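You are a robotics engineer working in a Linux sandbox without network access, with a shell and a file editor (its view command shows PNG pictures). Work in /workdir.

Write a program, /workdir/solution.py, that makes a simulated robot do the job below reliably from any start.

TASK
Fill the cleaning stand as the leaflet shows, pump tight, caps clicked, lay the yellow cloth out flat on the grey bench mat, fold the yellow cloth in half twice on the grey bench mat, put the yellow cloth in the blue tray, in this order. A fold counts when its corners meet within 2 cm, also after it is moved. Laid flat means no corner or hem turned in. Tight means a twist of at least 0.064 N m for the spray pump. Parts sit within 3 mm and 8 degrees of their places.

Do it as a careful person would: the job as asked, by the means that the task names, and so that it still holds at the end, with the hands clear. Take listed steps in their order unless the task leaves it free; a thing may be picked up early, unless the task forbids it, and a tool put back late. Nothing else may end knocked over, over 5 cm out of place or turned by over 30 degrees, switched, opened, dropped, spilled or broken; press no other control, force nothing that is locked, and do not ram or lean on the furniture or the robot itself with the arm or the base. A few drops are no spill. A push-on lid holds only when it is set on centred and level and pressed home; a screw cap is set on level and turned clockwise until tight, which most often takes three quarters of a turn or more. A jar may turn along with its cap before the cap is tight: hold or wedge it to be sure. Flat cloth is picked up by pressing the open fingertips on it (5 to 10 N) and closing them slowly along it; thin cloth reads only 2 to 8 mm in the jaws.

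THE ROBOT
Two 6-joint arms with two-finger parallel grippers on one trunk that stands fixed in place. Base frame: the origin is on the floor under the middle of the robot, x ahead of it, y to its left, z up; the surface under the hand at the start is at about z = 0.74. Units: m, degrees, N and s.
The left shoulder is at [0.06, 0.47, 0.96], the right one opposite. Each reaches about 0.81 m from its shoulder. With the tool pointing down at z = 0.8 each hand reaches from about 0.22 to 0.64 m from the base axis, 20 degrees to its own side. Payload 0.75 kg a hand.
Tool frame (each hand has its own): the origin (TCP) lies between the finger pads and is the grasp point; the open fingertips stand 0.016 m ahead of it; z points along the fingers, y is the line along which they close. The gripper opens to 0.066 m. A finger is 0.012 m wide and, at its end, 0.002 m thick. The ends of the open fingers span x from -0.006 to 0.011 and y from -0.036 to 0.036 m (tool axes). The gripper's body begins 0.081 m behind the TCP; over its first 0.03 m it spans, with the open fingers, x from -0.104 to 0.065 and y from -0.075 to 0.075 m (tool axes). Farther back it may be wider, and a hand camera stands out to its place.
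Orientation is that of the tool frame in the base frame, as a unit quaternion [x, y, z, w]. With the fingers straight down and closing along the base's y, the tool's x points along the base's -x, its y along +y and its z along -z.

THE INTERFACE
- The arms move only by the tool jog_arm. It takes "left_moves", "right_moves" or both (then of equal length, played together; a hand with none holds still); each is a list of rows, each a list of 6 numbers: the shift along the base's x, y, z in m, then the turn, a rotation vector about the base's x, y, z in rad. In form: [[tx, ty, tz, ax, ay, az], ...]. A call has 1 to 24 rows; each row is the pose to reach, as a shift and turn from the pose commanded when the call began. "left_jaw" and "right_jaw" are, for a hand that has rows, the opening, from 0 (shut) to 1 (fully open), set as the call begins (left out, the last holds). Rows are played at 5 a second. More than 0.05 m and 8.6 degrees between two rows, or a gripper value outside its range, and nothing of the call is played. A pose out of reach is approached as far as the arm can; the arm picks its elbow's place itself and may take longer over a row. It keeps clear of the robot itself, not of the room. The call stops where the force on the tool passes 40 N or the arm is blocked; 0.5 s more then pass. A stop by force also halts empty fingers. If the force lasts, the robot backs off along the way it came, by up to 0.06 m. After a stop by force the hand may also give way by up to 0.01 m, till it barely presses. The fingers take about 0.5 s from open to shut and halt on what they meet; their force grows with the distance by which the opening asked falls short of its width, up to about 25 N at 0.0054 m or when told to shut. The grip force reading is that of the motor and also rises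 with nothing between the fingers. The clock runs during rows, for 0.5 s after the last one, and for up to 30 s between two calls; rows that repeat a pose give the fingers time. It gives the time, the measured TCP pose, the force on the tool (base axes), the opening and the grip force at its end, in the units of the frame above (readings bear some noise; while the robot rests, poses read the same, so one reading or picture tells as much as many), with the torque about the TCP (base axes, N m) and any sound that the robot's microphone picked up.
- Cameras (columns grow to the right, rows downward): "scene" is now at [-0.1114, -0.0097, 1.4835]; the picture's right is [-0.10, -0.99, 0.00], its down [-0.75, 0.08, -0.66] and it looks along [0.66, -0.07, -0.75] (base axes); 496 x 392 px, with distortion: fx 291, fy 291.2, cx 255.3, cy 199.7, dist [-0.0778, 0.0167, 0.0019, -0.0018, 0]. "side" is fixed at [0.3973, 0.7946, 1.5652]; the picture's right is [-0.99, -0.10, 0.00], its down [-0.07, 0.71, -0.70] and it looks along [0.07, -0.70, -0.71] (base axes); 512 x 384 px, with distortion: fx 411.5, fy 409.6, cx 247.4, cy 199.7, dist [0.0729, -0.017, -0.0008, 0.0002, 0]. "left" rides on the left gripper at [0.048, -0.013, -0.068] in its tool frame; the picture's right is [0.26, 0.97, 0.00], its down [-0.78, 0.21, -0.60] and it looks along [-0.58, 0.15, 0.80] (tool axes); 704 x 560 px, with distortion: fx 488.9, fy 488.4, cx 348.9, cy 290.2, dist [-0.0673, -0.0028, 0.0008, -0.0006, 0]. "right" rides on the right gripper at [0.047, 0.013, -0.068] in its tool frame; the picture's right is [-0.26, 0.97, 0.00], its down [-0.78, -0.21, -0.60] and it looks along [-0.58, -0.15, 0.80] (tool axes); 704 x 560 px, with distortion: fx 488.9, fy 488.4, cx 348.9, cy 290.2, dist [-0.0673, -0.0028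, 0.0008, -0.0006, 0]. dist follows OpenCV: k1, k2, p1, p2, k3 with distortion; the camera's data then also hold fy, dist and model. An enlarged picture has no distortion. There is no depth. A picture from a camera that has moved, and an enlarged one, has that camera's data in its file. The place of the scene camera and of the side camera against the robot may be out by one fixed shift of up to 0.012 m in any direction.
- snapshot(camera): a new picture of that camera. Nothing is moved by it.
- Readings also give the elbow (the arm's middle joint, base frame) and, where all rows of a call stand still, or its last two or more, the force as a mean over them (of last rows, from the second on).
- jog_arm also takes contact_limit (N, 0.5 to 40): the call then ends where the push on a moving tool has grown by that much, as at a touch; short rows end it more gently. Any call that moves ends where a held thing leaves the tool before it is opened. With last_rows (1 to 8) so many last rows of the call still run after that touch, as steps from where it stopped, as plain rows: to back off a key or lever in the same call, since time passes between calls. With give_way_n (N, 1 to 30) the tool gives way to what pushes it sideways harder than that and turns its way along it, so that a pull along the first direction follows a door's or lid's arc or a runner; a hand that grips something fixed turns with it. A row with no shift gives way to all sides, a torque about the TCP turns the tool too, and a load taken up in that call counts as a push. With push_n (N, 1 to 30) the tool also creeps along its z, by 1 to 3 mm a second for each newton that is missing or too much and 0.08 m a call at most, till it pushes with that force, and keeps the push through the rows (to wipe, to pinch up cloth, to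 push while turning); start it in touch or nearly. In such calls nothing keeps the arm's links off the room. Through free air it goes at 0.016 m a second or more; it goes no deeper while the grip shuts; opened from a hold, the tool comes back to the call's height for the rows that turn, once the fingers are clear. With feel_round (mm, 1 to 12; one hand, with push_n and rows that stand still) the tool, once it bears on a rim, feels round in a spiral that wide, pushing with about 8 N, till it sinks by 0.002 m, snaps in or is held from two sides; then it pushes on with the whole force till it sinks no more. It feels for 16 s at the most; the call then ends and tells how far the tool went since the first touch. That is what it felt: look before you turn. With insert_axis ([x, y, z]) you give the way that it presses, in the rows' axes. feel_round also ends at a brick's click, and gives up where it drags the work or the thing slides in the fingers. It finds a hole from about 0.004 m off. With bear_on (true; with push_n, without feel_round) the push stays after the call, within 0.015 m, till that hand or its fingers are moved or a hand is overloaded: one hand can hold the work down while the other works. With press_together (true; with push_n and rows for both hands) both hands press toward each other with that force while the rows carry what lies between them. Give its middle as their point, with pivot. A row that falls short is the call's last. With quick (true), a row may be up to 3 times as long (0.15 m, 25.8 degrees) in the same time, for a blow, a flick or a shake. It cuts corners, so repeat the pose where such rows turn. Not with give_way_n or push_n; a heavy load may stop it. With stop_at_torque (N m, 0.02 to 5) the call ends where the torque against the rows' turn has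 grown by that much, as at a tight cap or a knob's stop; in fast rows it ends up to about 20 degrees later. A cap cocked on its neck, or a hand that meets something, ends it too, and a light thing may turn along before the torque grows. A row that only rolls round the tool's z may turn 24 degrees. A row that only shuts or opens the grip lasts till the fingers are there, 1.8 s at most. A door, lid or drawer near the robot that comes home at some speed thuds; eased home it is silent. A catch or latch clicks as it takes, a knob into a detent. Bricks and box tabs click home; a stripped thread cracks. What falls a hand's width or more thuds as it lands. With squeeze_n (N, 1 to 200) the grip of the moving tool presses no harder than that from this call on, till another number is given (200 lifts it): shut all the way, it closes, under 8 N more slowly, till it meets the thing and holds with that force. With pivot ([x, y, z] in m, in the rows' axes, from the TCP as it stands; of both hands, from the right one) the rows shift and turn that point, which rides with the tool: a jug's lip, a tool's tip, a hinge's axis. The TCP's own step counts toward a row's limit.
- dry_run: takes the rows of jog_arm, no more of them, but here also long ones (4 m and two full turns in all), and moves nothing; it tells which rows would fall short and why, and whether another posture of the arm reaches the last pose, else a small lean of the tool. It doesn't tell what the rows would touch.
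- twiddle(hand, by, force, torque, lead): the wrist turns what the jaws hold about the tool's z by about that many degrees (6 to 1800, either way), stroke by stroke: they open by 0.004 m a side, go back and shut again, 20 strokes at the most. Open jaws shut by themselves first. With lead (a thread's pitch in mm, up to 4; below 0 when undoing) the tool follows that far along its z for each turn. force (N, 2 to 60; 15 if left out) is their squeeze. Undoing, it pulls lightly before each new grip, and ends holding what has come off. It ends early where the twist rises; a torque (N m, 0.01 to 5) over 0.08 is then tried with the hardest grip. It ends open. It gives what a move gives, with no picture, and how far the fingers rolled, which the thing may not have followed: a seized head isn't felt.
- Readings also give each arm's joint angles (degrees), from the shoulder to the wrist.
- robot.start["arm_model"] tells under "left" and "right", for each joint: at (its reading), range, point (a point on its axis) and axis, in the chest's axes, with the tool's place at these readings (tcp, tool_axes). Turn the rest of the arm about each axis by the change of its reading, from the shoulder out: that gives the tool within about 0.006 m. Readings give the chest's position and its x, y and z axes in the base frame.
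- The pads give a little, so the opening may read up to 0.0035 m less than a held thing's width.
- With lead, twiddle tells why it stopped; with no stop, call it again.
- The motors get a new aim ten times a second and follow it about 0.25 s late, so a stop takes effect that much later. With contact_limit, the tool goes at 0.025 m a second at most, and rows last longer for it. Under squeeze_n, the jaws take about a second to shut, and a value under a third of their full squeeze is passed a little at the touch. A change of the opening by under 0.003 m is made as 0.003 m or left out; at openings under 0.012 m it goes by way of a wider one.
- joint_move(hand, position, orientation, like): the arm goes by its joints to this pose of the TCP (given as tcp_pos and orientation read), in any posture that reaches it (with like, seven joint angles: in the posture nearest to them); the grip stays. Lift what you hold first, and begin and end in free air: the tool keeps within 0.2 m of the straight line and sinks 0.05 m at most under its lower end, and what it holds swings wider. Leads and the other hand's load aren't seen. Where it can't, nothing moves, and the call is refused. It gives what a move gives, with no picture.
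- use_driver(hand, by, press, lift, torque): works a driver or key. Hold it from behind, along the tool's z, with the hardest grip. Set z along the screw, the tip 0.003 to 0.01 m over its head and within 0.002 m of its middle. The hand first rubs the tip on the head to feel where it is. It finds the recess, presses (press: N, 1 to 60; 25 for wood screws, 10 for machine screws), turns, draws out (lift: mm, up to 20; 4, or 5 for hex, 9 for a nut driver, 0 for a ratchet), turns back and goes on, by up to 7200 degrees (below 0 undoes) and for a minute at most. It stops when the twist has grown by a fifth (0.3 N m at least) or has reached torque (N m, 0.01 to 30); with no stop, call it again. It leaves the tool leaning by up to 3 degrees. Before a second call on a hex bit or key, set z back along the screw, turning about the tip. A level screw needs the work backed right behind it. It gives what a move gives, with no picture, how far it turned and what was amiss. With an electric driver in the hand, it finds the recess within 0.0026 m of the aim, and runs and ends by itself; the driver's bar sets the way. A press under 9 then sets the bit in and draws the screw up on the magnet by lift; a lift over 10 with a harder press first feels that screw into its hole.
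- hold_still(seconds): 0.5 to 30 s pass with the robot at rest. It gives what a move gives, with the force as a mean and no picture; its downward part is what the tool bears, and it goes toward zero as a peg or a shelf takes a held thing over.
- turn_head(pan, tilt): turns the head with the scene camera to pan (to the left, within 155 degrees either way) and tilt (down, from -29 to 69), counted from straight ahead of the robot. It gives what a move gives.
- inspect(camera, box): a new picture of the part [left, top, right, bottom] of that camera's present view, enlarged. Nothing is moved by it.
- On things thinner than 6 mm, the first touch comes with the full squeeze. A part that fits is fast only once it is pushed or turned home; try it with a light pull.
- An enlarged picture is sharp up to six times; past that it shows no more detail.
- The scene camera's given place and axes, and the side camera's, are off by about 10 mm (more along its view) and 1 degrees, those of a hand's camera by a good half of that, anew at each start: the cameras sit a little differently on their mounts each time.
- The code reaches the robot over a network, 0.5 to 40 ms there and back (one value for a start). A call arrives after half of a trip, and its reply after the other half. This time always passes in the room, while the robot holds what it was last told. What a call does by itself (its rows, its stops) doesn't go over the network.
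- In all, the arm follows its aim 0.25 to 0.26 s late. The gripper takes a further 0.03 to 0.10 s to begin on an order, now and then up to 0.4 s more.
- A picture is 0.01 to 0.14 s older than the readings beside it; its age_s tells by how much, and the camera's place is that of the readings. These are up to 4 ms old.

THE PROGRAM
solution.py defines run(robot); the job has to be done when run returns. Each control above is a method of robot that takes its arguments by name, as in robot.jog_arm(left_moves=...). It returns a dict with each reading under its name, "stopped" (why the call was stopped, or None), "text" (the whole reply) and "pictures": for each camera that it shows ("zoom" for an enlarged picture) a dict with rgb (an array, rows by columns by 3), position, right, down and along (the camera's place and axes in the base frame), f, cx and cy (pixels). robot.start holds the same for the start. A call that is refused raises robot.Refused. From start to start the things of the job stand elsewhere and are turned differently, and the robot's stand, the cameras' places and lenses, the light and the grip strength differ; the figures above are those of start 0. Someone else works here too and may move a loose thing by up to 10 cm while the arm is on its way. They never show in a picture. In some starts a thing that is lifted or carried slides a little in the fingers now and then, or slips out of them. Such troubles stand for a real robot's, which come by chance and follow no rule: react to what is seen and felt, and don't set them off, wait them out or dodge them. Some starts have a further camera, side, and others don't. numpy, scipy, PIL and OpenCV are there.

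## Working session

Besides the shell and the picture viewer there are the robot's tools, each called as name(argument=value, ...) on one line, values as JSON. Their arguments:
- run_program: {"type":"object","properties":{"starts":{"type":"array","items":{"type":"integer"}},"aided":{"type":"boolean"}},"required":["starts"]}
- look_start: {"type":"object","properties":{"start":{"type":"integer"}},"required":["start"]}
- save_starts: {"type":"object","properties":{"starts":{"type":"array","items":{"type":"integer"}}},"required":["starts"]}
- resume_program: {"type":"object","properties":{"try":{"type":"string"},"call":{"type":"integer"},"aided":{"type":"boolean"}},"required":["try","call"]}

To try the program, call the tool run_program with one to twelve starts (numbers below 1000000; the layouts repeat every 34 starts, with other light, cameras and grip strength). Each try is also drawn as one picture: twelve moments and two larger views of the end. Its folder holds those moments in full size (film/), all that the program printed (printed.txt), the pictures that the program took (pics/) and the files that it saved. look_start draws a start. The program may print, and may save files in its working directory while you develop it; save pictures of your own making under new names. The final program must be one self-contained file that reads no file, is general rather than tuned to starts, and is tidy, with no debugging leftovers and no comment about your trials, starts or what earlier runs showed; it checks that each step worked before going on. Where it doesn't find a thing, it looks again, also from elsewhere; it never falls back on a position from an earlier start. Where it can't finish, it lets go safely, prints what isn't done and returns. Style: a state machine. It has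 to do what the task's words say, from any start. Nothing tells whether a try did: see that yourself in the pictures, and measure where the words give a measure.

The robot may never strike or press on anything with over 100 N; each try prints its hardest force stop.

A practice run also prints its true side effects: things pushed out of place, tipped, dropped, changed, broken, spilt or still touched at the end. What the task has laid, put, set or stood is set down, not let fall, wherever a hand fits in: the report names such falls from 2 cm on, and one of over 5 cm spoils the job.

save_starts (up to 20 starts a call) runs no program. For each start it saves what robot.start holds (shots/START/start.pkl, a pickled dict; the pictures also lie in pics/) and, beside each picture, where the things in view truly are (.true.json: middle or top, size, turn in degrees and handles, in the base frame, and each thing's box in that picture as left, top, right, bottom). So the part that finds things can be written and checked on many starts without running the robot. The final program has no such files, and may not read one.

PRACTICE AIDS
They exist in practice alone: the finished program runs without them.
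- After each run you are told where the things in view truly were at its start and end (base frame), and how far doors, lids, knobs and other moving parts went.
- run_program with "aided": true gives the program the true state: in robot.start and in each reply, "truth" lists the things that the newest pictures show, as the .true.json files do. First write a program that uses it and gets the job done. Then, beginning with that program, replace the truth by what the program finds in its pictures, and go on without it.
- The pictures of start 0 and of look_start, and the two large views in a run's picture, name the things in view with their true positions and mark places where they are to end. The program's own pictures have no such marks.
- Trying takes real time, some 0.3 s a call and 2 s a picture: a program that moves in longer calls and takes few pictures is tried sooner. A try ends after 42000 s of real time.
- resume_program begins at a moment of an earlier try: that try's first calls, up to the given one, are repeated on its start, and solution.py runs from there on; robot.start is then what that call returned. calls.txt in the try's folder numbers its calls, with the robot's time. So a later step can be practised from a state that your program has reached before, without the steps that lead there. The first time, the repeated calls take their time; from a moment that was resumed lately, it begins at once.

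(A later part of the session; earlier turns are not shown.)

```bash
cd /workdir; F=""; for s in 1 10 15 16 38 8; do ns=$(grep "TRUE judge" runs/013_start$s/notes.txt | tail -2 | sed 's/^\[\([0-9]*\).*/\1/'); grep "TRUE judge" runs/013_start$s/notes.txt | tail -3 | cut -c1-150; for n in $ns; do F="$F runs/013_start$s/img/$(printf %04d $n).png"; done; done; python3 dev/mont.py /tmp/m1.png 6 270 $F
```

```text
[283 397s]   TRUE judge open 0.51 top 0.758 [ 464  152  744  454 -135  745  443 -138  743  448  159  743] d01 12 23 30 02 13 [287  12 297  17 291 294]
[305 424s]   TRUE judge open 0.27 top 0.776 [474 -47 751 465 -35 747 453 -37 743 457 -41 764] d01 12 23 30 02 13 [16 13 22 22 25 20]
[327 454s]   TRUE judge open 0.29 top 0.777 [ 502 -352  747  498 -332  747  530 -303  747  486 -352  755] d01 12 23 30 02 13 [20 43 66 18 56 25]
[425 611s]   TRUE judge open 0.49 top 0.762 [ 441 -340  751  422 -340  744  441  -46  743  447  -49  758] d01 12 23 30 02 13 [ 20 295  16 291 294 292]
[446 635s]   TRUE judge open 0.27 top 0.788 [ 461 -155  758  439 -161  763  447 -153  743  455 -156  751] d01 12 23 30 02 13 [23 23 12  9 21 21]
[467 668s]   TRUE judge open 0.27 top 0.783 [ 524 -407  759  507 -417  765  508 -415  747  519 -413  753] d01 12 23 30 02 13 [21 18 13 10 22 17]
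[283 429s]   TRUE judge open 0.49 top 0.762 [ 446   52  745  458 -241  752  454 -235  743  429   56  743] d01 12 23 30 02 13 [293  12 292  18 287 299]
[304 456s]   TRUE judge open 0.28 top 0.79 [458 -47 745 460 -56 750 440 -78 766 440 -40 743] d01 12 23 30 02 13 [10 34 44 19 42 27]
[327 488s]   TRUE judge open 0.28 top 0.79 [ 526 -305  751  528 -313  754  510 -339  769  510 -297  747] d01 12 23 30 02 13 [ 9 35 47 18 42 25]
[319 506s]   TRUE judge open 0.51 top 0.759 [ 482   56  745  489 -226  759  464 -240  743  466   58  745] d01 12 23 30 02 13 [282  33 298  16 297 285]
[343 539s]   TRUE judge open 0.26 top 0.782 [499 -36 745 498 -32 751 476 -42 766 482 -34 743] d01 12 23 30 02 13 [ 7 28 25 17 32 18]
[368 570s]   TRUE judge open 0.26 top 0.784 [ 563 -290  749  563 -288  755  547 -301  768  544 -297  747] d01 12 23 30 02 13 [ 6 24 22 20 27 22]
[331 486s]   TRUE judge open 0.54 top 0.761 [ 454   61  743  454 -222  752  435 -226  743  405   70  746] d01 12 23 30 02 13 [283  21 298  50 288 296]
[352 512s]   TRUE judge open 0.29 top 0.785 [470 -42 743 454 -42 752 429 -59 764 422 -29 745] d01 12 23 30 02 13 [18 33 36 50 49 35]
[375 543s]   TRUE judge open 0.29 top 0.784 [ 526 -293  747  516 -289  751  500 -312  766  491 -318  747] d01 12 23 30 02 13 [11 32 22 43 37 38]
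[345 497s]   TRUE judge open 0.51 top 0.759 [ 442    8  743  433 -288  743  434 -284  755  440    8  754] d01 12 23 30 02 13 [296  13 292  11 292 296]
[366 527s]   TRUE judge open 0.27 top 0.774 [ 440 -104  743  448 -113  763  449 -103  754  439 -104  749] d01 12 23 30 02 13 [23 13 11  6 14 19]
[391 559s]   TRUE judge open 0.26 top 0.778 [ 467 -347  747  475 -361  766  468 -342  757  460 -341  751] d01 12 23 30 02 13 [25 22 10 10 11 29]
```

View /tmp/m1.png

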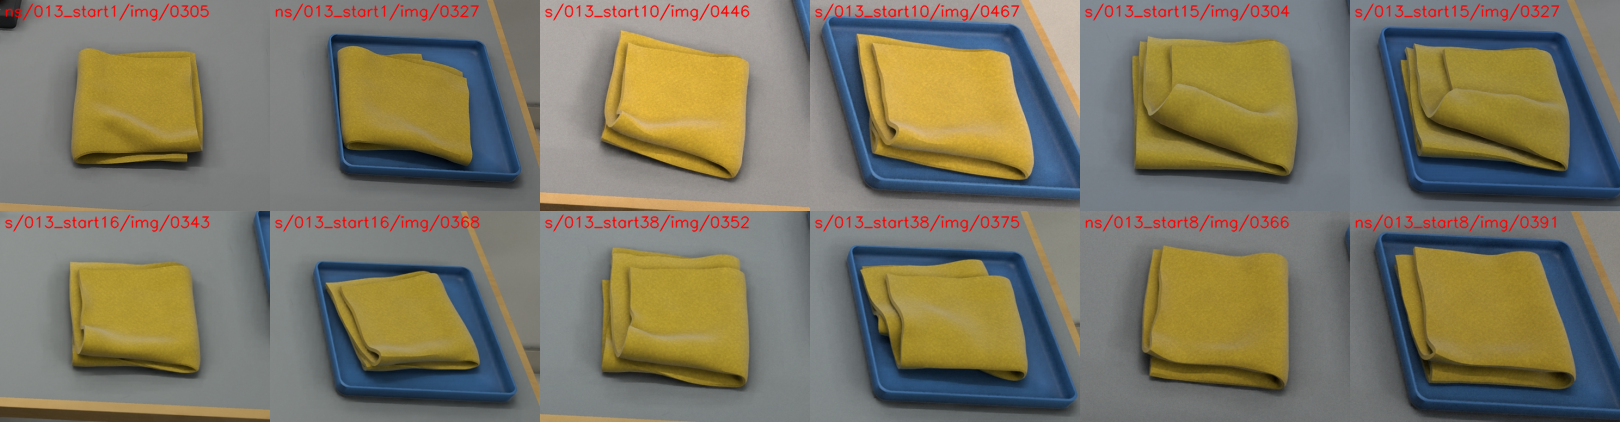

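```bash
cd /workdir; for s in 107 108 127; do echo == $s; grep -B7 "Trouble in spread" runs/014_start$s/notes.txt | grep -v "^--" | sed 's/np.float64//g; s/array//g' | cut -c1-330; done | head -80
```

```text
== 107
[226 289s]   ACTION 0.12423024020042862 [(([0.53, 0.03]), (0.12465803994570886)), (([ 0.66, -0.16]), (0.9233199928369081))] stuck False
[231 297s]   swept [('left', ([-0.37,  0.43, -2.21]), 0.0428), ('right', ([-0.67, -0.97, -5.57]), 0.043)]
[232 298s]   swept [('left', ([ 3.69, -3.65,  9.78]), 0.0428), ('right', ([1.71, 0.6 , 4.97]), 0.0428)]
[233 298s]   press [('left', ([ 4.26, -3.91, 10.52]), ([-5.3,  4.2, 11.5])), ('right', ([2.22, 1.1 , 5.79]), ([-4.2, -2.2, 10.5]))]
[234 299s]   press [('left', ([ 4.16, -3.94,  9.8 ]), ([ 8.9, -8.7, 12. ])), ('right', ([2.37, 1.12, 5.02]), ([ 8.4,  5.4, 13.7]))]
[237 308s]   pinched [('left', ([ 1.32, -4.97,  6.63]), 0.0043), ('right', ([0.62, 4.02, 4.2 ]), 0.0008)]
[238 310s]   < jog_arm stopped in row 4 (right hand): the held thing left the tool; the commanded pose is now the measured one | stopped in row 4 (right hand): the held thing left the tool; the commanded pose is now the measured one
[238 310s] Trouble in spread: the move was stopped: stopped in row 4 (right hand): the held thing left the tool; the commanded pose is now the measured one.
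[424 593s]   swept [('left', ([ 1.  , -0.43,  0.86]), 0.0216), ('right', ([ 0.83, -0.17, -1.79]), 0.0221)]
[424 593s] STATE judge_cloth dust blower
[427 598s]   TRUE judge open 0.92 top 0.768 [ 294  140  743  559  142  760  586 -134  743  291 -149  749] d01 12 23 30 02 13 [266 278 295 289 400 396]
[427 598s]   SHAPE [287.35 295.4  276.96 281.26] [399.84 406.79] fill 1.007 area 0.910 [(1.0), (0.8), (0.8), (1.0)]
[427 598s] STATE spread dust blower
[427 598s]   ACTION 0.28176370359935643 [(([ 0.29, -0.15]), (0.8014782042789385)), (([ 0.59, -0.13]), (0.951495782475418))] stuck False
[428 605s]   < jog_arm stopped in row 23 (left hand): the arm was blocked (arm near the robot's body); the commanded pose is now the measured one | stops so far: 1 / stopped in row 23 (left hand): the arm was blocked (arm near the robot's body); the commanded pose is now the measured one
[428 605s] Trouble in spread: the move was stopped: stopped in row 23 (left hand): the arm was blocked (arm near the robot's body); the commanded pose is now the measured one.
[434 620s]   < jog_arm  | stops so far: 1
[434 620s] STATE judge_cloth dust blower
[436 620s]   TRUE judge open 0.92 top 0.768 [ 294  140  743  559  142  760  586 -134  743  291 -149  749] d01 12 23 30 02 13 [266 278 295 289 400 396]
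[436 620s]   SHAPE [288.56 294.08 278.05 279.44] [399.71 406.27] fill 1.009 area 0.910 [(1.0), (0.7), (0.8), (1.0)]
[436 620s] STATE spread dust blower
[436 620s]   ACTION 0.8005862606646589 [(([ 0.29, -0.15]), (0.7782636094680336)), (([ 0.59, -0.13]), (0.9606701659814365))] stuck False
[437 627s]   < jog_arm  | stops so far: 1
[437 627s] Trouble in spread: the move was stopped: a pose was out of reach.
== 108
[290 394s]   swept [('left', ([ 0.04,  0.49, -2.59]), 0.0043), ('right', ([-1.78, -0.25, -2.55]), 0.004)]
[290 394s]   stretch 234.0 234.83256831488174
[291 394s]   swept [('left', ([-0.99,  0.08, -0.13]), 0.0043), ('right', ([ 0.39,  0.14, -2.86]), 0.004)]
[291 394s]   stretch 248.00000000000003 247.98053559930054
[292 395s]   swept [('left', ([-0.57, -0.95,  0.42]), 0.0043), ('right', ([-0.76,  0.53, -2.39]), 0.004)]
[292 395s]   stretch 262.0 260.49469520961884
[293 397s]   < jog_arm stopped in row 1 (left hand): the held thing left the tool; the commanded pose is now the measured one | stopped in row 1 (left hand): the held thing left the tool; the commanded pose is now the measured one
[293 397s] Trouble in spread: the move was stopped: stopped in row 1 (left hand): the held thing left the tool; the commanded pose is now the measured one.
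[311 427s]   swept [('left', ([-0.33,  0.64, -1.41]), 0.0428), ('right', ([-0.93,  0.17, -1.25]), 0.0428)]
[312 428s]   swept [('left', ([-1.88,  0.01,  0.13]), 0.0428), ('right', ([-1.52, -0.41, -0.93]), 0.0428)]
[313 429s]   press [('left', ([-1.49, -0.84,  0.07]), ([-2.5,  5. ,  8.6])), ('right', ([-0.55, -0.02, -0.63]), ([-8.7, -5.1,  7.9]))]
[316 437s]   pinched [('left', ([ 1.59, -0.12,  1.13]), 0.0047), ('right', ([-0.63,  1.32, -0.4 ]), 0.0072)]
[317 438s]   swept [('left', ([ 1.06, -0.24,  0.83]), 0.0043), ('right', ([-0.02,  0.94, -0.63]), 0.0058)]
[318 438s]   TRUE taken open 0.23 top 0.81 [ 479 -170  743  410 -225  749  405 -207  788  416  -49  785] d01 12 23 30 02 13 [ 88  43 158 143  94 180]
[319 443s]   < jog_arm stopped in row 17 (left hand): the held thing left the tool; the commanded pose is now the measured one | stopped in row 17 (left hand): the held thing left the tool; the commanded pose is now the measured one
[319 443s] Trouble in spread: the move was stopped: stopped in row 17 (left hand): the held thing left the tool; the commanded pose is now the measured one.
== 127
[440 630s]   stretch 290.00000000000006 278.32770715704845
[441 630s]   TRUE hang open 0.13 top 1.08 [ 417 -395 1060  431 -318  827  405  -59  869  447 -115 1022] d01 12 23 30 02 13 [246 264 168 284 387 282]
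[441 630s]   lay from 0.33999999999999997
[442 632s]   < jog_arm  | stops so far: 5, the hardest at 40 N
[442 632s]   swept [('left', ([-5.64, -4.26, -1.66]), 0.0043), ('right', ([-1.65,  4.8 , -0.97]), 0.0038)]
[443 634s]   < jog_arm  | stops so far: 5, the hardest at 40 N
[444 635s]   < jog_arm  | stops so far: 5, the hardest at 40 N
[444 635s] Trouble in spread: the move was stopped: a pose was out of reach.
[468 677s] STATE judge_cloth dust blower
[469 680s]   < jog_arm  | stops so far: 5, the hardest at 40 N
[471 680s]   TRUE judge open 0.37 top 0.777 [ 297 -102  743  453 -295  743  548 -231  746  441 -344  743] d01 12 23 30 02 13 [248 115 156 282 282  50]
[471 680s]   SHAPE [277.8  133.13 311.97  29.1 ] [326.77 274.71] fill 1.474 area 0.364 [(1.0), (0.9), (0.2)]
[471 680s] STATE spread dust blower
[471 680s]   ACTION 0.9297384762505078 [(([ 0.29, -0.1 ]), (1.0)), (([ 0.44, -0.34]), (0.8627429157164652))] stuck False
[472 682s]   < jog_arm  | stops so far: 5, the hardest at 40 N
[472 682s] Trouble in spread: the move was stopped: a pose was out of reach.
[478 691s]   < joint_move  | stops so far: 5, the hardest at 40 N
[478 691s] STATE judge_cloth dust blower
[480 691s]   TRUE judge open 0.37 top 0.777 [ 297 -102  743  453 -295  743  548 -231  746  441 -344  743] d01 12 23 30 02 13 [248 115 156 282 282  50]
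[480 691s]   SHAPE [277.84 131.91 313.06  28.9 ] [327.17 275.28] fill 1.484 area 0.364 [(1.0), (0.9), (0.2)]
[480 691s] STATE spread dust blower
[480 691s]   ACTION 0.9090893456181607 [(([ 0.29, -0.1 ]), (0.9595561958218798)), (([ 0.44, -0.34]), (0.857875800669211))] stuck False
[481 693s]   < jog_arm  | stops so far: 5, the hardest at 40 N
[481 693s] Trouble in spread: the move was stopped: a pose was out of reach.
```

```bash
cd /workdir/dev; cat > t_oor.py <<'EOF'
"""all replies with out of reach / blocked in a run"""
from dv import *
import sys,glob,re
np.set_printoptions(precision=3,suppress=True,linewidth=220)
for d in sorted(glob.glob('/workdir/runs/%s_*'%sys.argv[1])):
    R=Run(d.split('/')[-1])
    for n,(name,e) in enumerate(R.L):
        t=e.get('text','')
        if 'out of reach' in t or 'blocked' in t or 'near' in t:
            ls=[l for l in t.split('\n') if 'reach' in l or 'blocked' in l or 'near' in l]
            print(d[-3:],n,name,' / '.join(ls)[:330])
            for h in HANDS:
                el,wr,tool,_=chain(h,R.q[n][h]); print('    ',h,'tcp',tool.p,'z',tool.R[:,2],'wrist',wr,'q',(R.q[n][h]/DEG).round())
EOF
python3 t_oor.py 014
```

```text
107 428 jog_arm stopped in row 23 (left hand): the arm was blocked (arm near the robot's body); the commanded pose is now the measured one
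     left tcp [ 0.232 -0.085  0.825] z [ 0.433 -0.2   -0.879] wrist [ 0.145 -0.045  1.   ] q [-81.  56.  61.  31.  51. -62.]
     right tcp [ 0.528 -0.191  0.876] z [ 0.263  0.022 -0.964] wrist [ 0.475 -0.195  1.069] q [  33.   45.   65.   -9.   56. -119.]
107 437 jog_arm left hand out of reach, approached as far as the arm can: row 23 (row 23: the arm would meet the robot's body; short by 0.01 m and 0.0 degrees)
     left tcp [ 0.23  -0.088  0.82 ] z [ 0.432 -0.227 -0.873] wrist [ 0.144 -0.042  0.995] q [-81.  56.  62.  31.  49. -63.]
     right tcp [ 0.546 -0.17   0.878] z [ 0.277  0.058 -0.959] wrist [ 0.49  -0.182  1.07 ] q [  34.   49.   58.   -7.   58. -128.]
127 444 jog_arm left hand out of reach, approached as far as the arm can: row 3 (row 3: the arm is stretched; short by 0.04 m and 7.0 degrees)
     left tcp [ 0.603 -0.09   1.024] z [ 0.708 -0.699 -0.102] wrist [0.462 0.049 1.044] q [-46.  68.  28.  94.   2. -51.]
     right tcp [ 0.616 -0.373  1.036] z [ 0.176  0.242 -0.954] wrist [ 0.581 -0.422  1.226] q [  5.  49.  28.  13.  91. -52.]
127 472 jog_arm left hand out of reach, approached as far as the arm can: row 5 (row 5: joint 4, 6 at its end (1 is at the shoulder); short by 0.021 m and 2.0 degrees)
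     left tcp [0.236 0.397 0.994] z [ 0.096 -0.136 -0.986] wrist [0.217 0.425 1.191] q [ -16.  -26.  124.  174.  -74. -175.]
     right tcp [ 0.306 -0.476  0.991] z [ 0.046 -0.013 -0.999] wrist [ 0.297 -0.474  1.191] q [ -1. -10. 114.  -1.  74. -37.]
127 475 jog_arm left hand out of reach, approached as far as the arm can: row 4 (row 4: joint 4 at its end (1 is at the shoulder); short by 0.008 m and 3.0 degrees)
     left tcp [0.224 0.55  1.053] z [ 0.051 -0.067 -0.996] wrist [0.214 0.563 1.252] q [  31.  -23.  111.  175.  -91. -146.]
     right tcp [ 0.306 -0.476  0.99 ] z [ 0.045 -0.014 -0.999] wrist [ 0.297 -0.473  1.19 ] q [ -1. -10. 114.  -1.  74. -38.]
127 481 jog_arm left hand out of reach, approached as far as the arm can: row 5 (row 5: joint 4, 6 at its end (1 is at the shoulder); short by 0.011 m and 1.0 degrees)
     left tcp [0.239 0.389 0.989] z [ 0.082 -0.141 -0.987] wrist [0.222 0.417 1.187] q [ -18.  -24.  124.  173.  -73. -175.]
     right tcp [ 0.348 -0.447  0.965] z [ 0.068 -0.002 -0.998] wrist [ 0.334 -0.446  1.164] q [  5.  -1. 111.  -1.  66. -67.]
127 484 jog_arm left hand out of reach, approached as far as the arm can: row 5 (row 5: joint 4 at its end (1 is at the shoulder); short by 0.007 m and 3.0 degrees)
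     left tcp [0.223 0.551 1.052] z [ 0.053 -0.066 -0.996] wrist [0.212 0.564 1.251] q [  32.  -23.  111.  175.  -91. -146.]
     right tcp [ 0.35  -0.445  0.965] z [ 0.073 -0.001 -0.997] wrist [ 0.335 -0.445  1.165] q [  5.  -1. 111.  -1.  66. -67.]
```

```bash
cd /workdir; ls runs/014_start108 | head -30; cat runs/014_start108/printed.txt | head; for s in 107 126; do echo == $s; grep -E "SHAPE|TRUE judge|lay from" runs/014_start$s/notes.txt | sed 's/np.float64//g; s/array//g' | cut -c1-200 | tail -22; done
```

```text
cal.pkl
calls.txt
film
film.png
img
log.pkl
notes.txt
pics
printed.txt
solution.py
state
== 107
[303 408s]   lay from 0.36
[313 427s]   TRUE judge open 0.95 top 0.781 [ 572 -124  743  519  137  781  257  142  743  280 -150  748] d01 12 23 30 02 13 [269 265 293 293 412 375]
[313 427s]   SHAPE [292.02 291.78 270.62 295.  ] [412.53 400.03] fill 1.026 area 0.940 [(1.0), (0.9), (0.7), (0.9)]
[331 449s]   lay from 0.36
[341 468s]   TRUE judge open 0.97 top 0.758 [ 571 -163  743  566  128  748  276  129  745  276 -166  744] d01 12 23 30 02 13 [291 290 295 295 415 413]
[341 468s]   SHAPE [293.81 295.87 289.04 295.62] [413.42 416.96] fill 1.006 area 0.963 [(1.0), (1.0), (0.8), (0.8)]
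[369 500s]   TRUE judge open 0.58 top 0.763 [ 460 -166  743  462  128  750  419  125  757  413 -162  755] d01 12 23 30 02 13 [294  44 287  49 294 294]
[369 500s]   SHAPE [298.71 160.27 293.39 164.5 ] [336.37 338.91] fill 1.052 area 0.562 [(1.0), (0.7), (0.6), (0.9)]
[388 525s]   lay from 0.36
[398 545s]   TRUE judge open 0.95 top 0.764 [ 284 -162  749  286  134  743  560  125  744  578 -160  750] d01 12 23 30 02 13 [296 274 286 294 398 414]
[398 545s]   SHAPE [293.83 299.78 286.57 276.63] [419.02 398.33] fill 1.012 area 0.938 [(0.6), (1.0), (0.7), (0.9)]
[417 577s]   lay from 0.36
[427 598s]   TRUE judge open 0.92 top 0.768 [ 294  140  743  559  142  760  586 -134  743  291 -149  749] d01 12 23 30 02 13 [266 278 295 289 400 396]
[427 598s]   SHAPE [287.35 295.4  276.96 281.26] [399.84 406.79] fill 1.007 area 0.910 [(1.0), (0.8), (0.8), (1.0)]
[436 620s]   TRUE judge open 0.92 top 0.768 [ 294  140  743  559  142  760  586 -134  743  291 -149  749] d01 12 23 30 02 13 [266 278 295 289 400 396]
[436 620s]   SHAPE [288.56 294.08 278.05 279.44] [399.71 406.27] fill 1.009 area 0.910 [(1.0), (0.7), (0.8), (1.0)]
[445 642s]   TRUE judge open 0.92 top 0.768 [ 294  140  743  559  142  760  586 -134  743  291 -149  749] d01 12 23 30 02 13 [266 278 295 289 400 396]
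[445 642s]   SHAPE [287.27 294.13 278.29 280.61] [399.76 406.39] fill 1.008 area 0.910 [(1.0), (0.8), (0.8), (1.0)]
[465 665s]   lay from 0.36
[475 684s]   TRUE judge open 0.97 top 0.764 [ 282  135  744  513  110  744  566 -175  743  272 -160  745] d01 12 23 30 02 13 [232 290 294 295 420 362]
[475 684s]   SHAPE [293.49 294.35 297.35 266.22] [420.25 393.28] fill 1.048 area 0.961 [(0.3), (0.8), (0.8), (0.9)]
[495 711s]   lay from 0.36
== 126
[271 352s]   lay from 0.36
[281 371s]   TRUE judge open 0.81 top 0.786 [ 583  111  746  568 -183  743  360 -174  786  392   44  752] d01 12 23 30 02 13 [294 213 223 202 364 287]
[281 371s]   SHAPE [244.57 227.09 292.82 225.07] [340.06 360.27] fill 1.165 area 0.781 [(1.0), (0.0), (1.0), (0.7)]
[299 401s]   lay from 0.36
[309 420s]   TRUE judge open 0.97 top 0.758 [ 304  105  746  330 -183  752  582 -158  743  598  128  751] d01 12 23 30 02 13 [289 253 287 295 383 411]
[309 420s]   SHAPE [289.77 274.83 294.03 300.76] [406.22 413.17] fill 1.029 area 0.960 [(1.0), (1.0), (0.8), (0.9)]
[329 447s]   lay from 0.36
[339 466s]   TRUE judge open 0.97 top 0.757 [ 336  104  745  341 -190  749  596 -176  743  629  108  751] d01 12 23 30 02 13 [294 255 286 293 382 414]
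[339 466s]   SHAPE [293.53 276.38 291.67 299.99] [402.68 418.2 ] fill 1.033 area 0.967 [(1.0), (0.8), (0.9), (1.0)]
[359 499s]   lay from 0.36
[369 518s]   TRUE judge open 1.0 top 0.756 [ 640   98  746  345   99  743  348 -156  743  628 -197  751] d01 12 23 30 02 13 [295 255 283 295 387 410]
[369 518s]   SHAPE [270.07 287.23 295.15 296.18] [413.45 398.26] fill 1.049 area 0.959 [(0.9), (0.9), (0.7), (1.0)]
[388 549s]   lay from 0.36
[398 569s]   TRUE judge open 0.99 top 0.756 [ 629 -168  746  617  128  743  360  101  743  339 -179  753] d01 12 23 30 02 13 [296 258 281 290 380 414]
[398 569s]   SHAPE [282.49 289.91 292.02 272.33] [392.65 410.73] fill 1.063 area 0.952 [(0.4), (0.5), (0.9), (0.9)]
[418 606s]   lay from 0.36
[428 626s]   TRUE judge open 0.99 top 0.756 [ 340 -174  749  636 -179  743  625   73  743  346  114  743] d01 12 23 30 02 13 [296 252 282 288 377 412]
[428 626s]   SHAPE [288.94 292.49 265.04 301.62] [410.76 401.11] fill 1.053 area 0.961 [(0.2), (1.0), (0.8), (0.4)]
[446 653s]   lay from 0.36
[456 671s]   TRUE judge open 0.98 top 0.758 [ 338 -184  748  633 -182  743  616   69  743  339  109  743] d01 12 23 30 02 13 [295 252 280 293 376 414]
[456 671s]   SHAPE [291.36 293.98 262.66 301.56] [411.78 401.01] fill 1.055 area 0.965 [(0.3), (0.7), (0.8), (0.4)]
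[473 695s]   lay from 0.36
```

```bash
cd /workdir; grep -E "TRUE (taken|hang|laid|judge)|ACTION" runs/014_start126/notes.txt | sed 's/np.float64//g; s/array//g' | cut -c1-170 | sed -n 6,32p; ns=$(grep -E "TRUE (hang|laid|judge)" runs/014_start126/notes.txt | sed -n 4,21p | sed 's/^\[\([0-9]*\).*/\1/'); F=""; for n in $ns; do F="$F runs/014_start126/img/$(printf %04d $n).png"; done; python3 dev/mont.py /tmp/m1.png 6 300 $F
```

```text
[281 371s]   TRUE judge open 0.81 top 0.786 [ 583  111  746  568 -183  743  360 -174  786  392   44  752] d01 12 23 30 02 13 [294 213 223 202 364 287]
[281 371s]   ACTION 0.6299002031024805 [(([0.59, 0.11]), (1.0)), (([ 0.57, -0.19]), (0.7160362847347391))] stuck False
[293 394s]   TRUE taken open 0.82 top 0.791 [ 578   91  779  554 -175  777  342 -177  777  399   48  752] d01 12 23 30 02 13 [267 212 233 186 357 273]
[299 401s]   TRUE hang open 0.14 top 1.073 [ 482   90 1058  479 -183 1059  432 -157  823  447  110  805] d01 12 23 30 02 13 [273 242 268 256 345 389]
[304 413s]   TRUE laid open 0.84 top 0.769 [ 372   87  751  368 -181  757  582 -159  743  598  128  752] d01 12 23 30 02 13 [268 216 288 230 324 385]
[309 420s]   TRUE judge open 0.97 top 0.758 [ 304  105  746  330 -183  752  582 -158  743  598  128  751] d01 12 23 30 02 13 [289 253 287 295 383 411]
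[309 420s]   ACTION 1.4963120454727896 [(([0.31, 0.1 ]), (0.9937967224554519)), (([ 0.33, -0.19]), (0.7859162806555694))] stuck False
[323 439s]   TRUE taken open 0.91 top 0.82 [ 320   96  820  343 -178  812  563 -156  743  571  127  751] d01 12 23 30 02 13 [275 232 283 262 358 386]
[329 447s]   TRUE hang open 0.08 top 1.082 [ 477  109 1082  479 -187 1081  452 -168  805  474  105  792] d01 12 23 30 02 13 [296 278 274 290 393 411]
[334 459s]   TRUE laid open 0.93 top 0.78 [ 367  102  779  368 -185  778  597 -176  743  629  108  751] d01 12 23 30 02 13 [287 232 286 264 363 393]
[339 466s]   TRUE judge open 0.97 top 0.757 [ 336  104  745  341 -190  749  596 -176  743  629  108  751] d01 12 23 30 02 13 [294 255 286 293 382 414]
[339 466s]   ACTION 1.2101060064017437 [(([ 0.34, -0.19]), (0.92482157195734)), (([ 0.62, -0.19]), (0.9586484846179105))] stuck False
[354 491s]   TRUE taken open 0.9 top 0.809 [ 339   89  745  364 -176  791  602 -169  798  631   82  751] d01 12 23 30 02 13 [270 238 257 292 372 373]
[359 499s]   TRUE hang open 0.12 top 1.076 [ 538  112  818  474   81 1056  475 -169 1063  481 -167  790] d01 12 23 30 02 13 [248 250 273 286 378 364]
[364 510s]   TRUE laid open 0.93 top 0.774 [ 640   98  746  366   76  750  367 -167  760  628 -197  751] d01 12 23 30 02 13 [275 243 263 295 381 378]
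[369 518s]   TRUE judge open 1.0 top 0.756 [ 640   98  746  345   99  743  348 -156  743  628 -197  751] d01 12 23 30 02 13 [295 255 283 295 387 410]
[369 518s]   ACTION 1.417435778924137 [(([ 0.35, -0.17]), (0.6747204197031951)), (([ 0.63, -0.2 ]), (1.0))] stuck False
[382 541s]   TRUE taken open 0.92 top 0.799 [ 635   73  746  340   84  743  357 -149  779  615 -186  799] d01 12 23 30 02 13 [295 236 261 265 357 389]
[388 549s]   TRUE hang open 0.12 top 1.086 [ 490 -152  798  469  134  826  487  102 1061  478 -179 1083] d01 12 23 30 02 13 [288 238 282 287 366 405]
[393 561s]   TRUE laid open 0.94 top 0.782 [ 629 -168  746  617  128  743  376   95  754  367 -177  780] d01 12 23 30 02 13 [296 243 273 264 365 396]
[398 569s]   TRUE judge open 0.99 top 0.756 [ 629 -168  746  617  128  743  360  101  743  339 -179  753] d01 12 23 30 02 13 [296 258 281 290 380 414]
[398 569s]   ACTION 0.819976441810758 [(([ 0.34, -0.18]), (0.868943299518374)), (([ 0.63, -0.17]), (0.9067024358931007))] stuck False
[412 598s]   TRUE taken open 0.94 top 0.796 [ 606 -154  796  616  109  743  363   91  743  359 -170  779] d01 12 23 30 02 13 [268 254 264 248 349 381]
[418 606s]   TRUE hang open 0.11 top 1.083 [ 478 -177 1081  475 -162  793  468   87  823  472   92 1053] d01 12 23 30 02 13 [288 251 230 271 369 363]
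[423 618s]   TRUE laid open 0.95 top 0.778 [ 369 -175  777  636 -179  743  625   73  743  361   86  753] d01 12 23 30 02 13 [269 252 265 262 358 382]
[428 626s]   TRUE judge open 0.99 top 0.756 [ 340 -174  749  636 -179  743  625   73  743  346  114  743] d01 12 23 30 02 13 [296 252 282 288 377 412]
[428 626s]   ACTION 1.0406819556969513 [(([0.35, 0.11]), (1.0)), (([ 0.34, -0.18]), (0.824935414118675))] stuck False
```

View /tmp/m1.png

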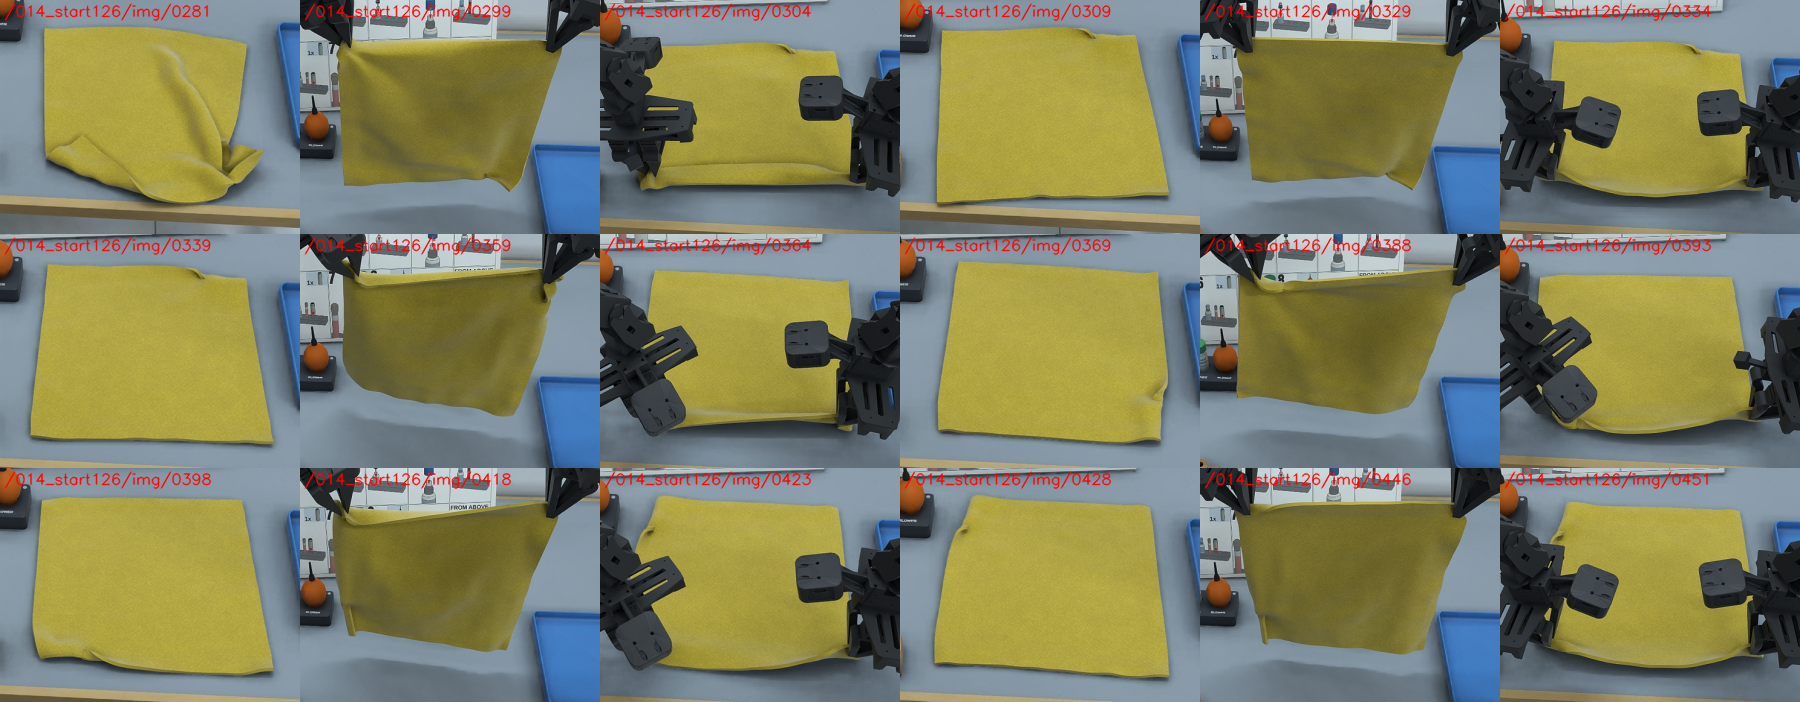

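```bash
cd /workdir; cat > dev/pics.sh <<'EOF'
#!/bin/bash
# pics.sh run pattern from to -> file list
for n in $(grep -E "$2" runs/$1/notes.txt | sed -n "$3,$4p" | sed 's/^\[\([0-9]*\).*/\1/'); do echo -n "runs/$1/img/$(printf %04d $n).png "; done
EOF
chmod +x dev/pics.sh; grep -E "pinched|TRUE (taken|hang|laid|judge)|stretch" runs/014_start126/notes.txt | sed 's/np.float64//g; s/array//g' | cut -c1-170 | sed -n 1,12p;  grep -E "pinched|TRUE (taken|hang|laid|judge)|stretch" runs/014_start114/notes.txt | sed 's/np.float64//g; s/array//g' | cut -c1-170 | sed -n 12,30p; python3 dev/mont.py /tmp/m1.png 4 440 $(dev/pics.sh 014_start126 "TRUE (taken|hang|laid|judge)" 1 4) $(dev/pics.sh 014_start114 "TRUE (taken|hang|laid|judge|folded)" 5 12)
```

```text
[253 321s]   TRUE judge open 0.24 top 0.816 [ 558   53  743  604  -40  743  685 -136  743  521    4  750] d01 12 23 30 02 13 [104 126 216  62 228  94]
[263 343s]   pinched [('left', ([ 1.89, -2.92,  5.72]), 0.0058), ('right', ([1.58, 3.96, 1.86]), 0.0061)]
[267 346s]   TRUE taken open 0.22 top 0.82 [ 559   53  743  606  -41  743  681 -139  784  515   -2  773] d01 12 23 30 02 13 [105 130 216  77 231 103]
[269 351s]   stretch 234.0 219.2259431554001
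[270 352s]   stretch 248.00000000000003 226.74080552977503
[271 352s]   TRUE hang open 0.12 top 1.089 [ 470  107  830  439 -169  826  488 -171 1036  494   73 1053] d01 12 23 30 02 13 [278 216 245 227 346 336]
[276 363s]   TRUE laid open 0.72 top 0.79 [ 583  111  746  568 -183  743  382 -172  742  386   70  748] d01 12 23 30 02 13 [294 186 242 201 347 312]
[281 371s]   TRUE judge open 0.81 top 0.786 [ 583  111  746  568 -183  743  360 -174  786  392   44  752] d01 12 23 30 02 13 [294 213 223 202 364 287]
[291 393s]   pinched [('left', ([-0.41, -2.27,  0.37]), 0.007), ('right', ([1.85, 3.32, 0.77]), 0.0037)]
[293 394s]   TRUE taken open 0.82 top 0.791 [ 578   91  779  554 -175  777  342 -177  777  399   48  752] d01 12 23 30 02 13 [267 212 233 186 357 273]
[295 399s]   stretch 234.0 233.38862107847814
[296 400s]   stretch 248.00000000000003 247.49320140748222
[312 448s]   TRUE taken open 0.92 top 0.805 [ 555  143  747  533 -153  743  275 -130  799  300  150  792] d01 12 23 30 02 13 [297 265 281 259 395 385]
[327 463s]   TRUE judge open 0.52 top 0.761 [ 469  146  747  444 -149  743  430 -147  750  452  140  761] d01 12 23 30 02 13 [296  16 288  23 296 290]
[337 478s]   pinched [('left', ([-1.22, -1.93,  0.62]), 0.0084), ('right', ([ 1.23, -0.59,  0.38]), 0.0053)]
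[339 480s]   TRUE taken open 0.49 top 0.785 [ 461  139  782  440 -147  775  429 -146  779  460  138  785] d01 12 23 30 02 13 [287  12 286   3 287 286]
[341 485s]   stretch 234.0 232.395365885891
[342 485s]   stretch 248.00000000000003 247.45029940182891
[343 486s]   stretch 262.0 261.6137053391721
[344 487s]   stretch 276.0 271.02156831119635
[345 488s]   stretch 290.00000000000006 276.8245000623508
[346 488s]   TRUE hang open 0.3 top 1.083 [ 424  161 1080  424 -144 1081  417  -81  977  423  161 1083] d01 12 23 30 02 13 [305 122 264   3 263 305]
[351 500s]   TRUE laid open 0.45 top 0.772 [ 299  160  759  295 -139  758  383  -83  757  297  159  762] d01 12 23 30 02 13 [299 104 257   4 257 298]
[356 507s]   TRUE judge open 0.47 top 0.77 [ 287  159  754  290 -134  749  385  -83  761  282  160  748] d01 12 23 30 02 13 [293 108 264   8 261 294]
[365 525s]   pinched [('right', ([ 0.48,  0.73, -1.54]), 0.0032)]
[367 526s]   TRUE taken open 0.47 top 0.788 [ 279  149  755  295 -127  788  380  -88  759  283  159  747] d01 12 23 30 02 13 [278  98 266  13 258 289]
[374 544s]   TRUE judge open 0.44 top 0.774 [410 -16 743 291 142 765 510 -24 765 472 -90 743] d01 12 23 30 02 13 [199 275  79  97 103 295]
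[383 561s]   pinched [('right', ([ 1.39,  0.08, -0.54]), 0.0084)]
[385 562s]   TRUE taken open 0.43 top 0.809 [410 -18 743 288 138 764 508 -28 763 462 -99 744] d01 12 23 30 02 13 [199 276  87  96 101 295]
[391 575s]   TRUE judge open 0.27 top 0.789 [434 -33 750 282 129 758 437 124 743 299  51 771] d01 12 23 30 02 13 [222 156 159 160 157  81]
[402 593s]   pinched [('left', ([ 3.43, -2.49,  5.33]), 0.0049), ('right', ([ 0.54,  0.17, -1.28]), 0.0036)]
```

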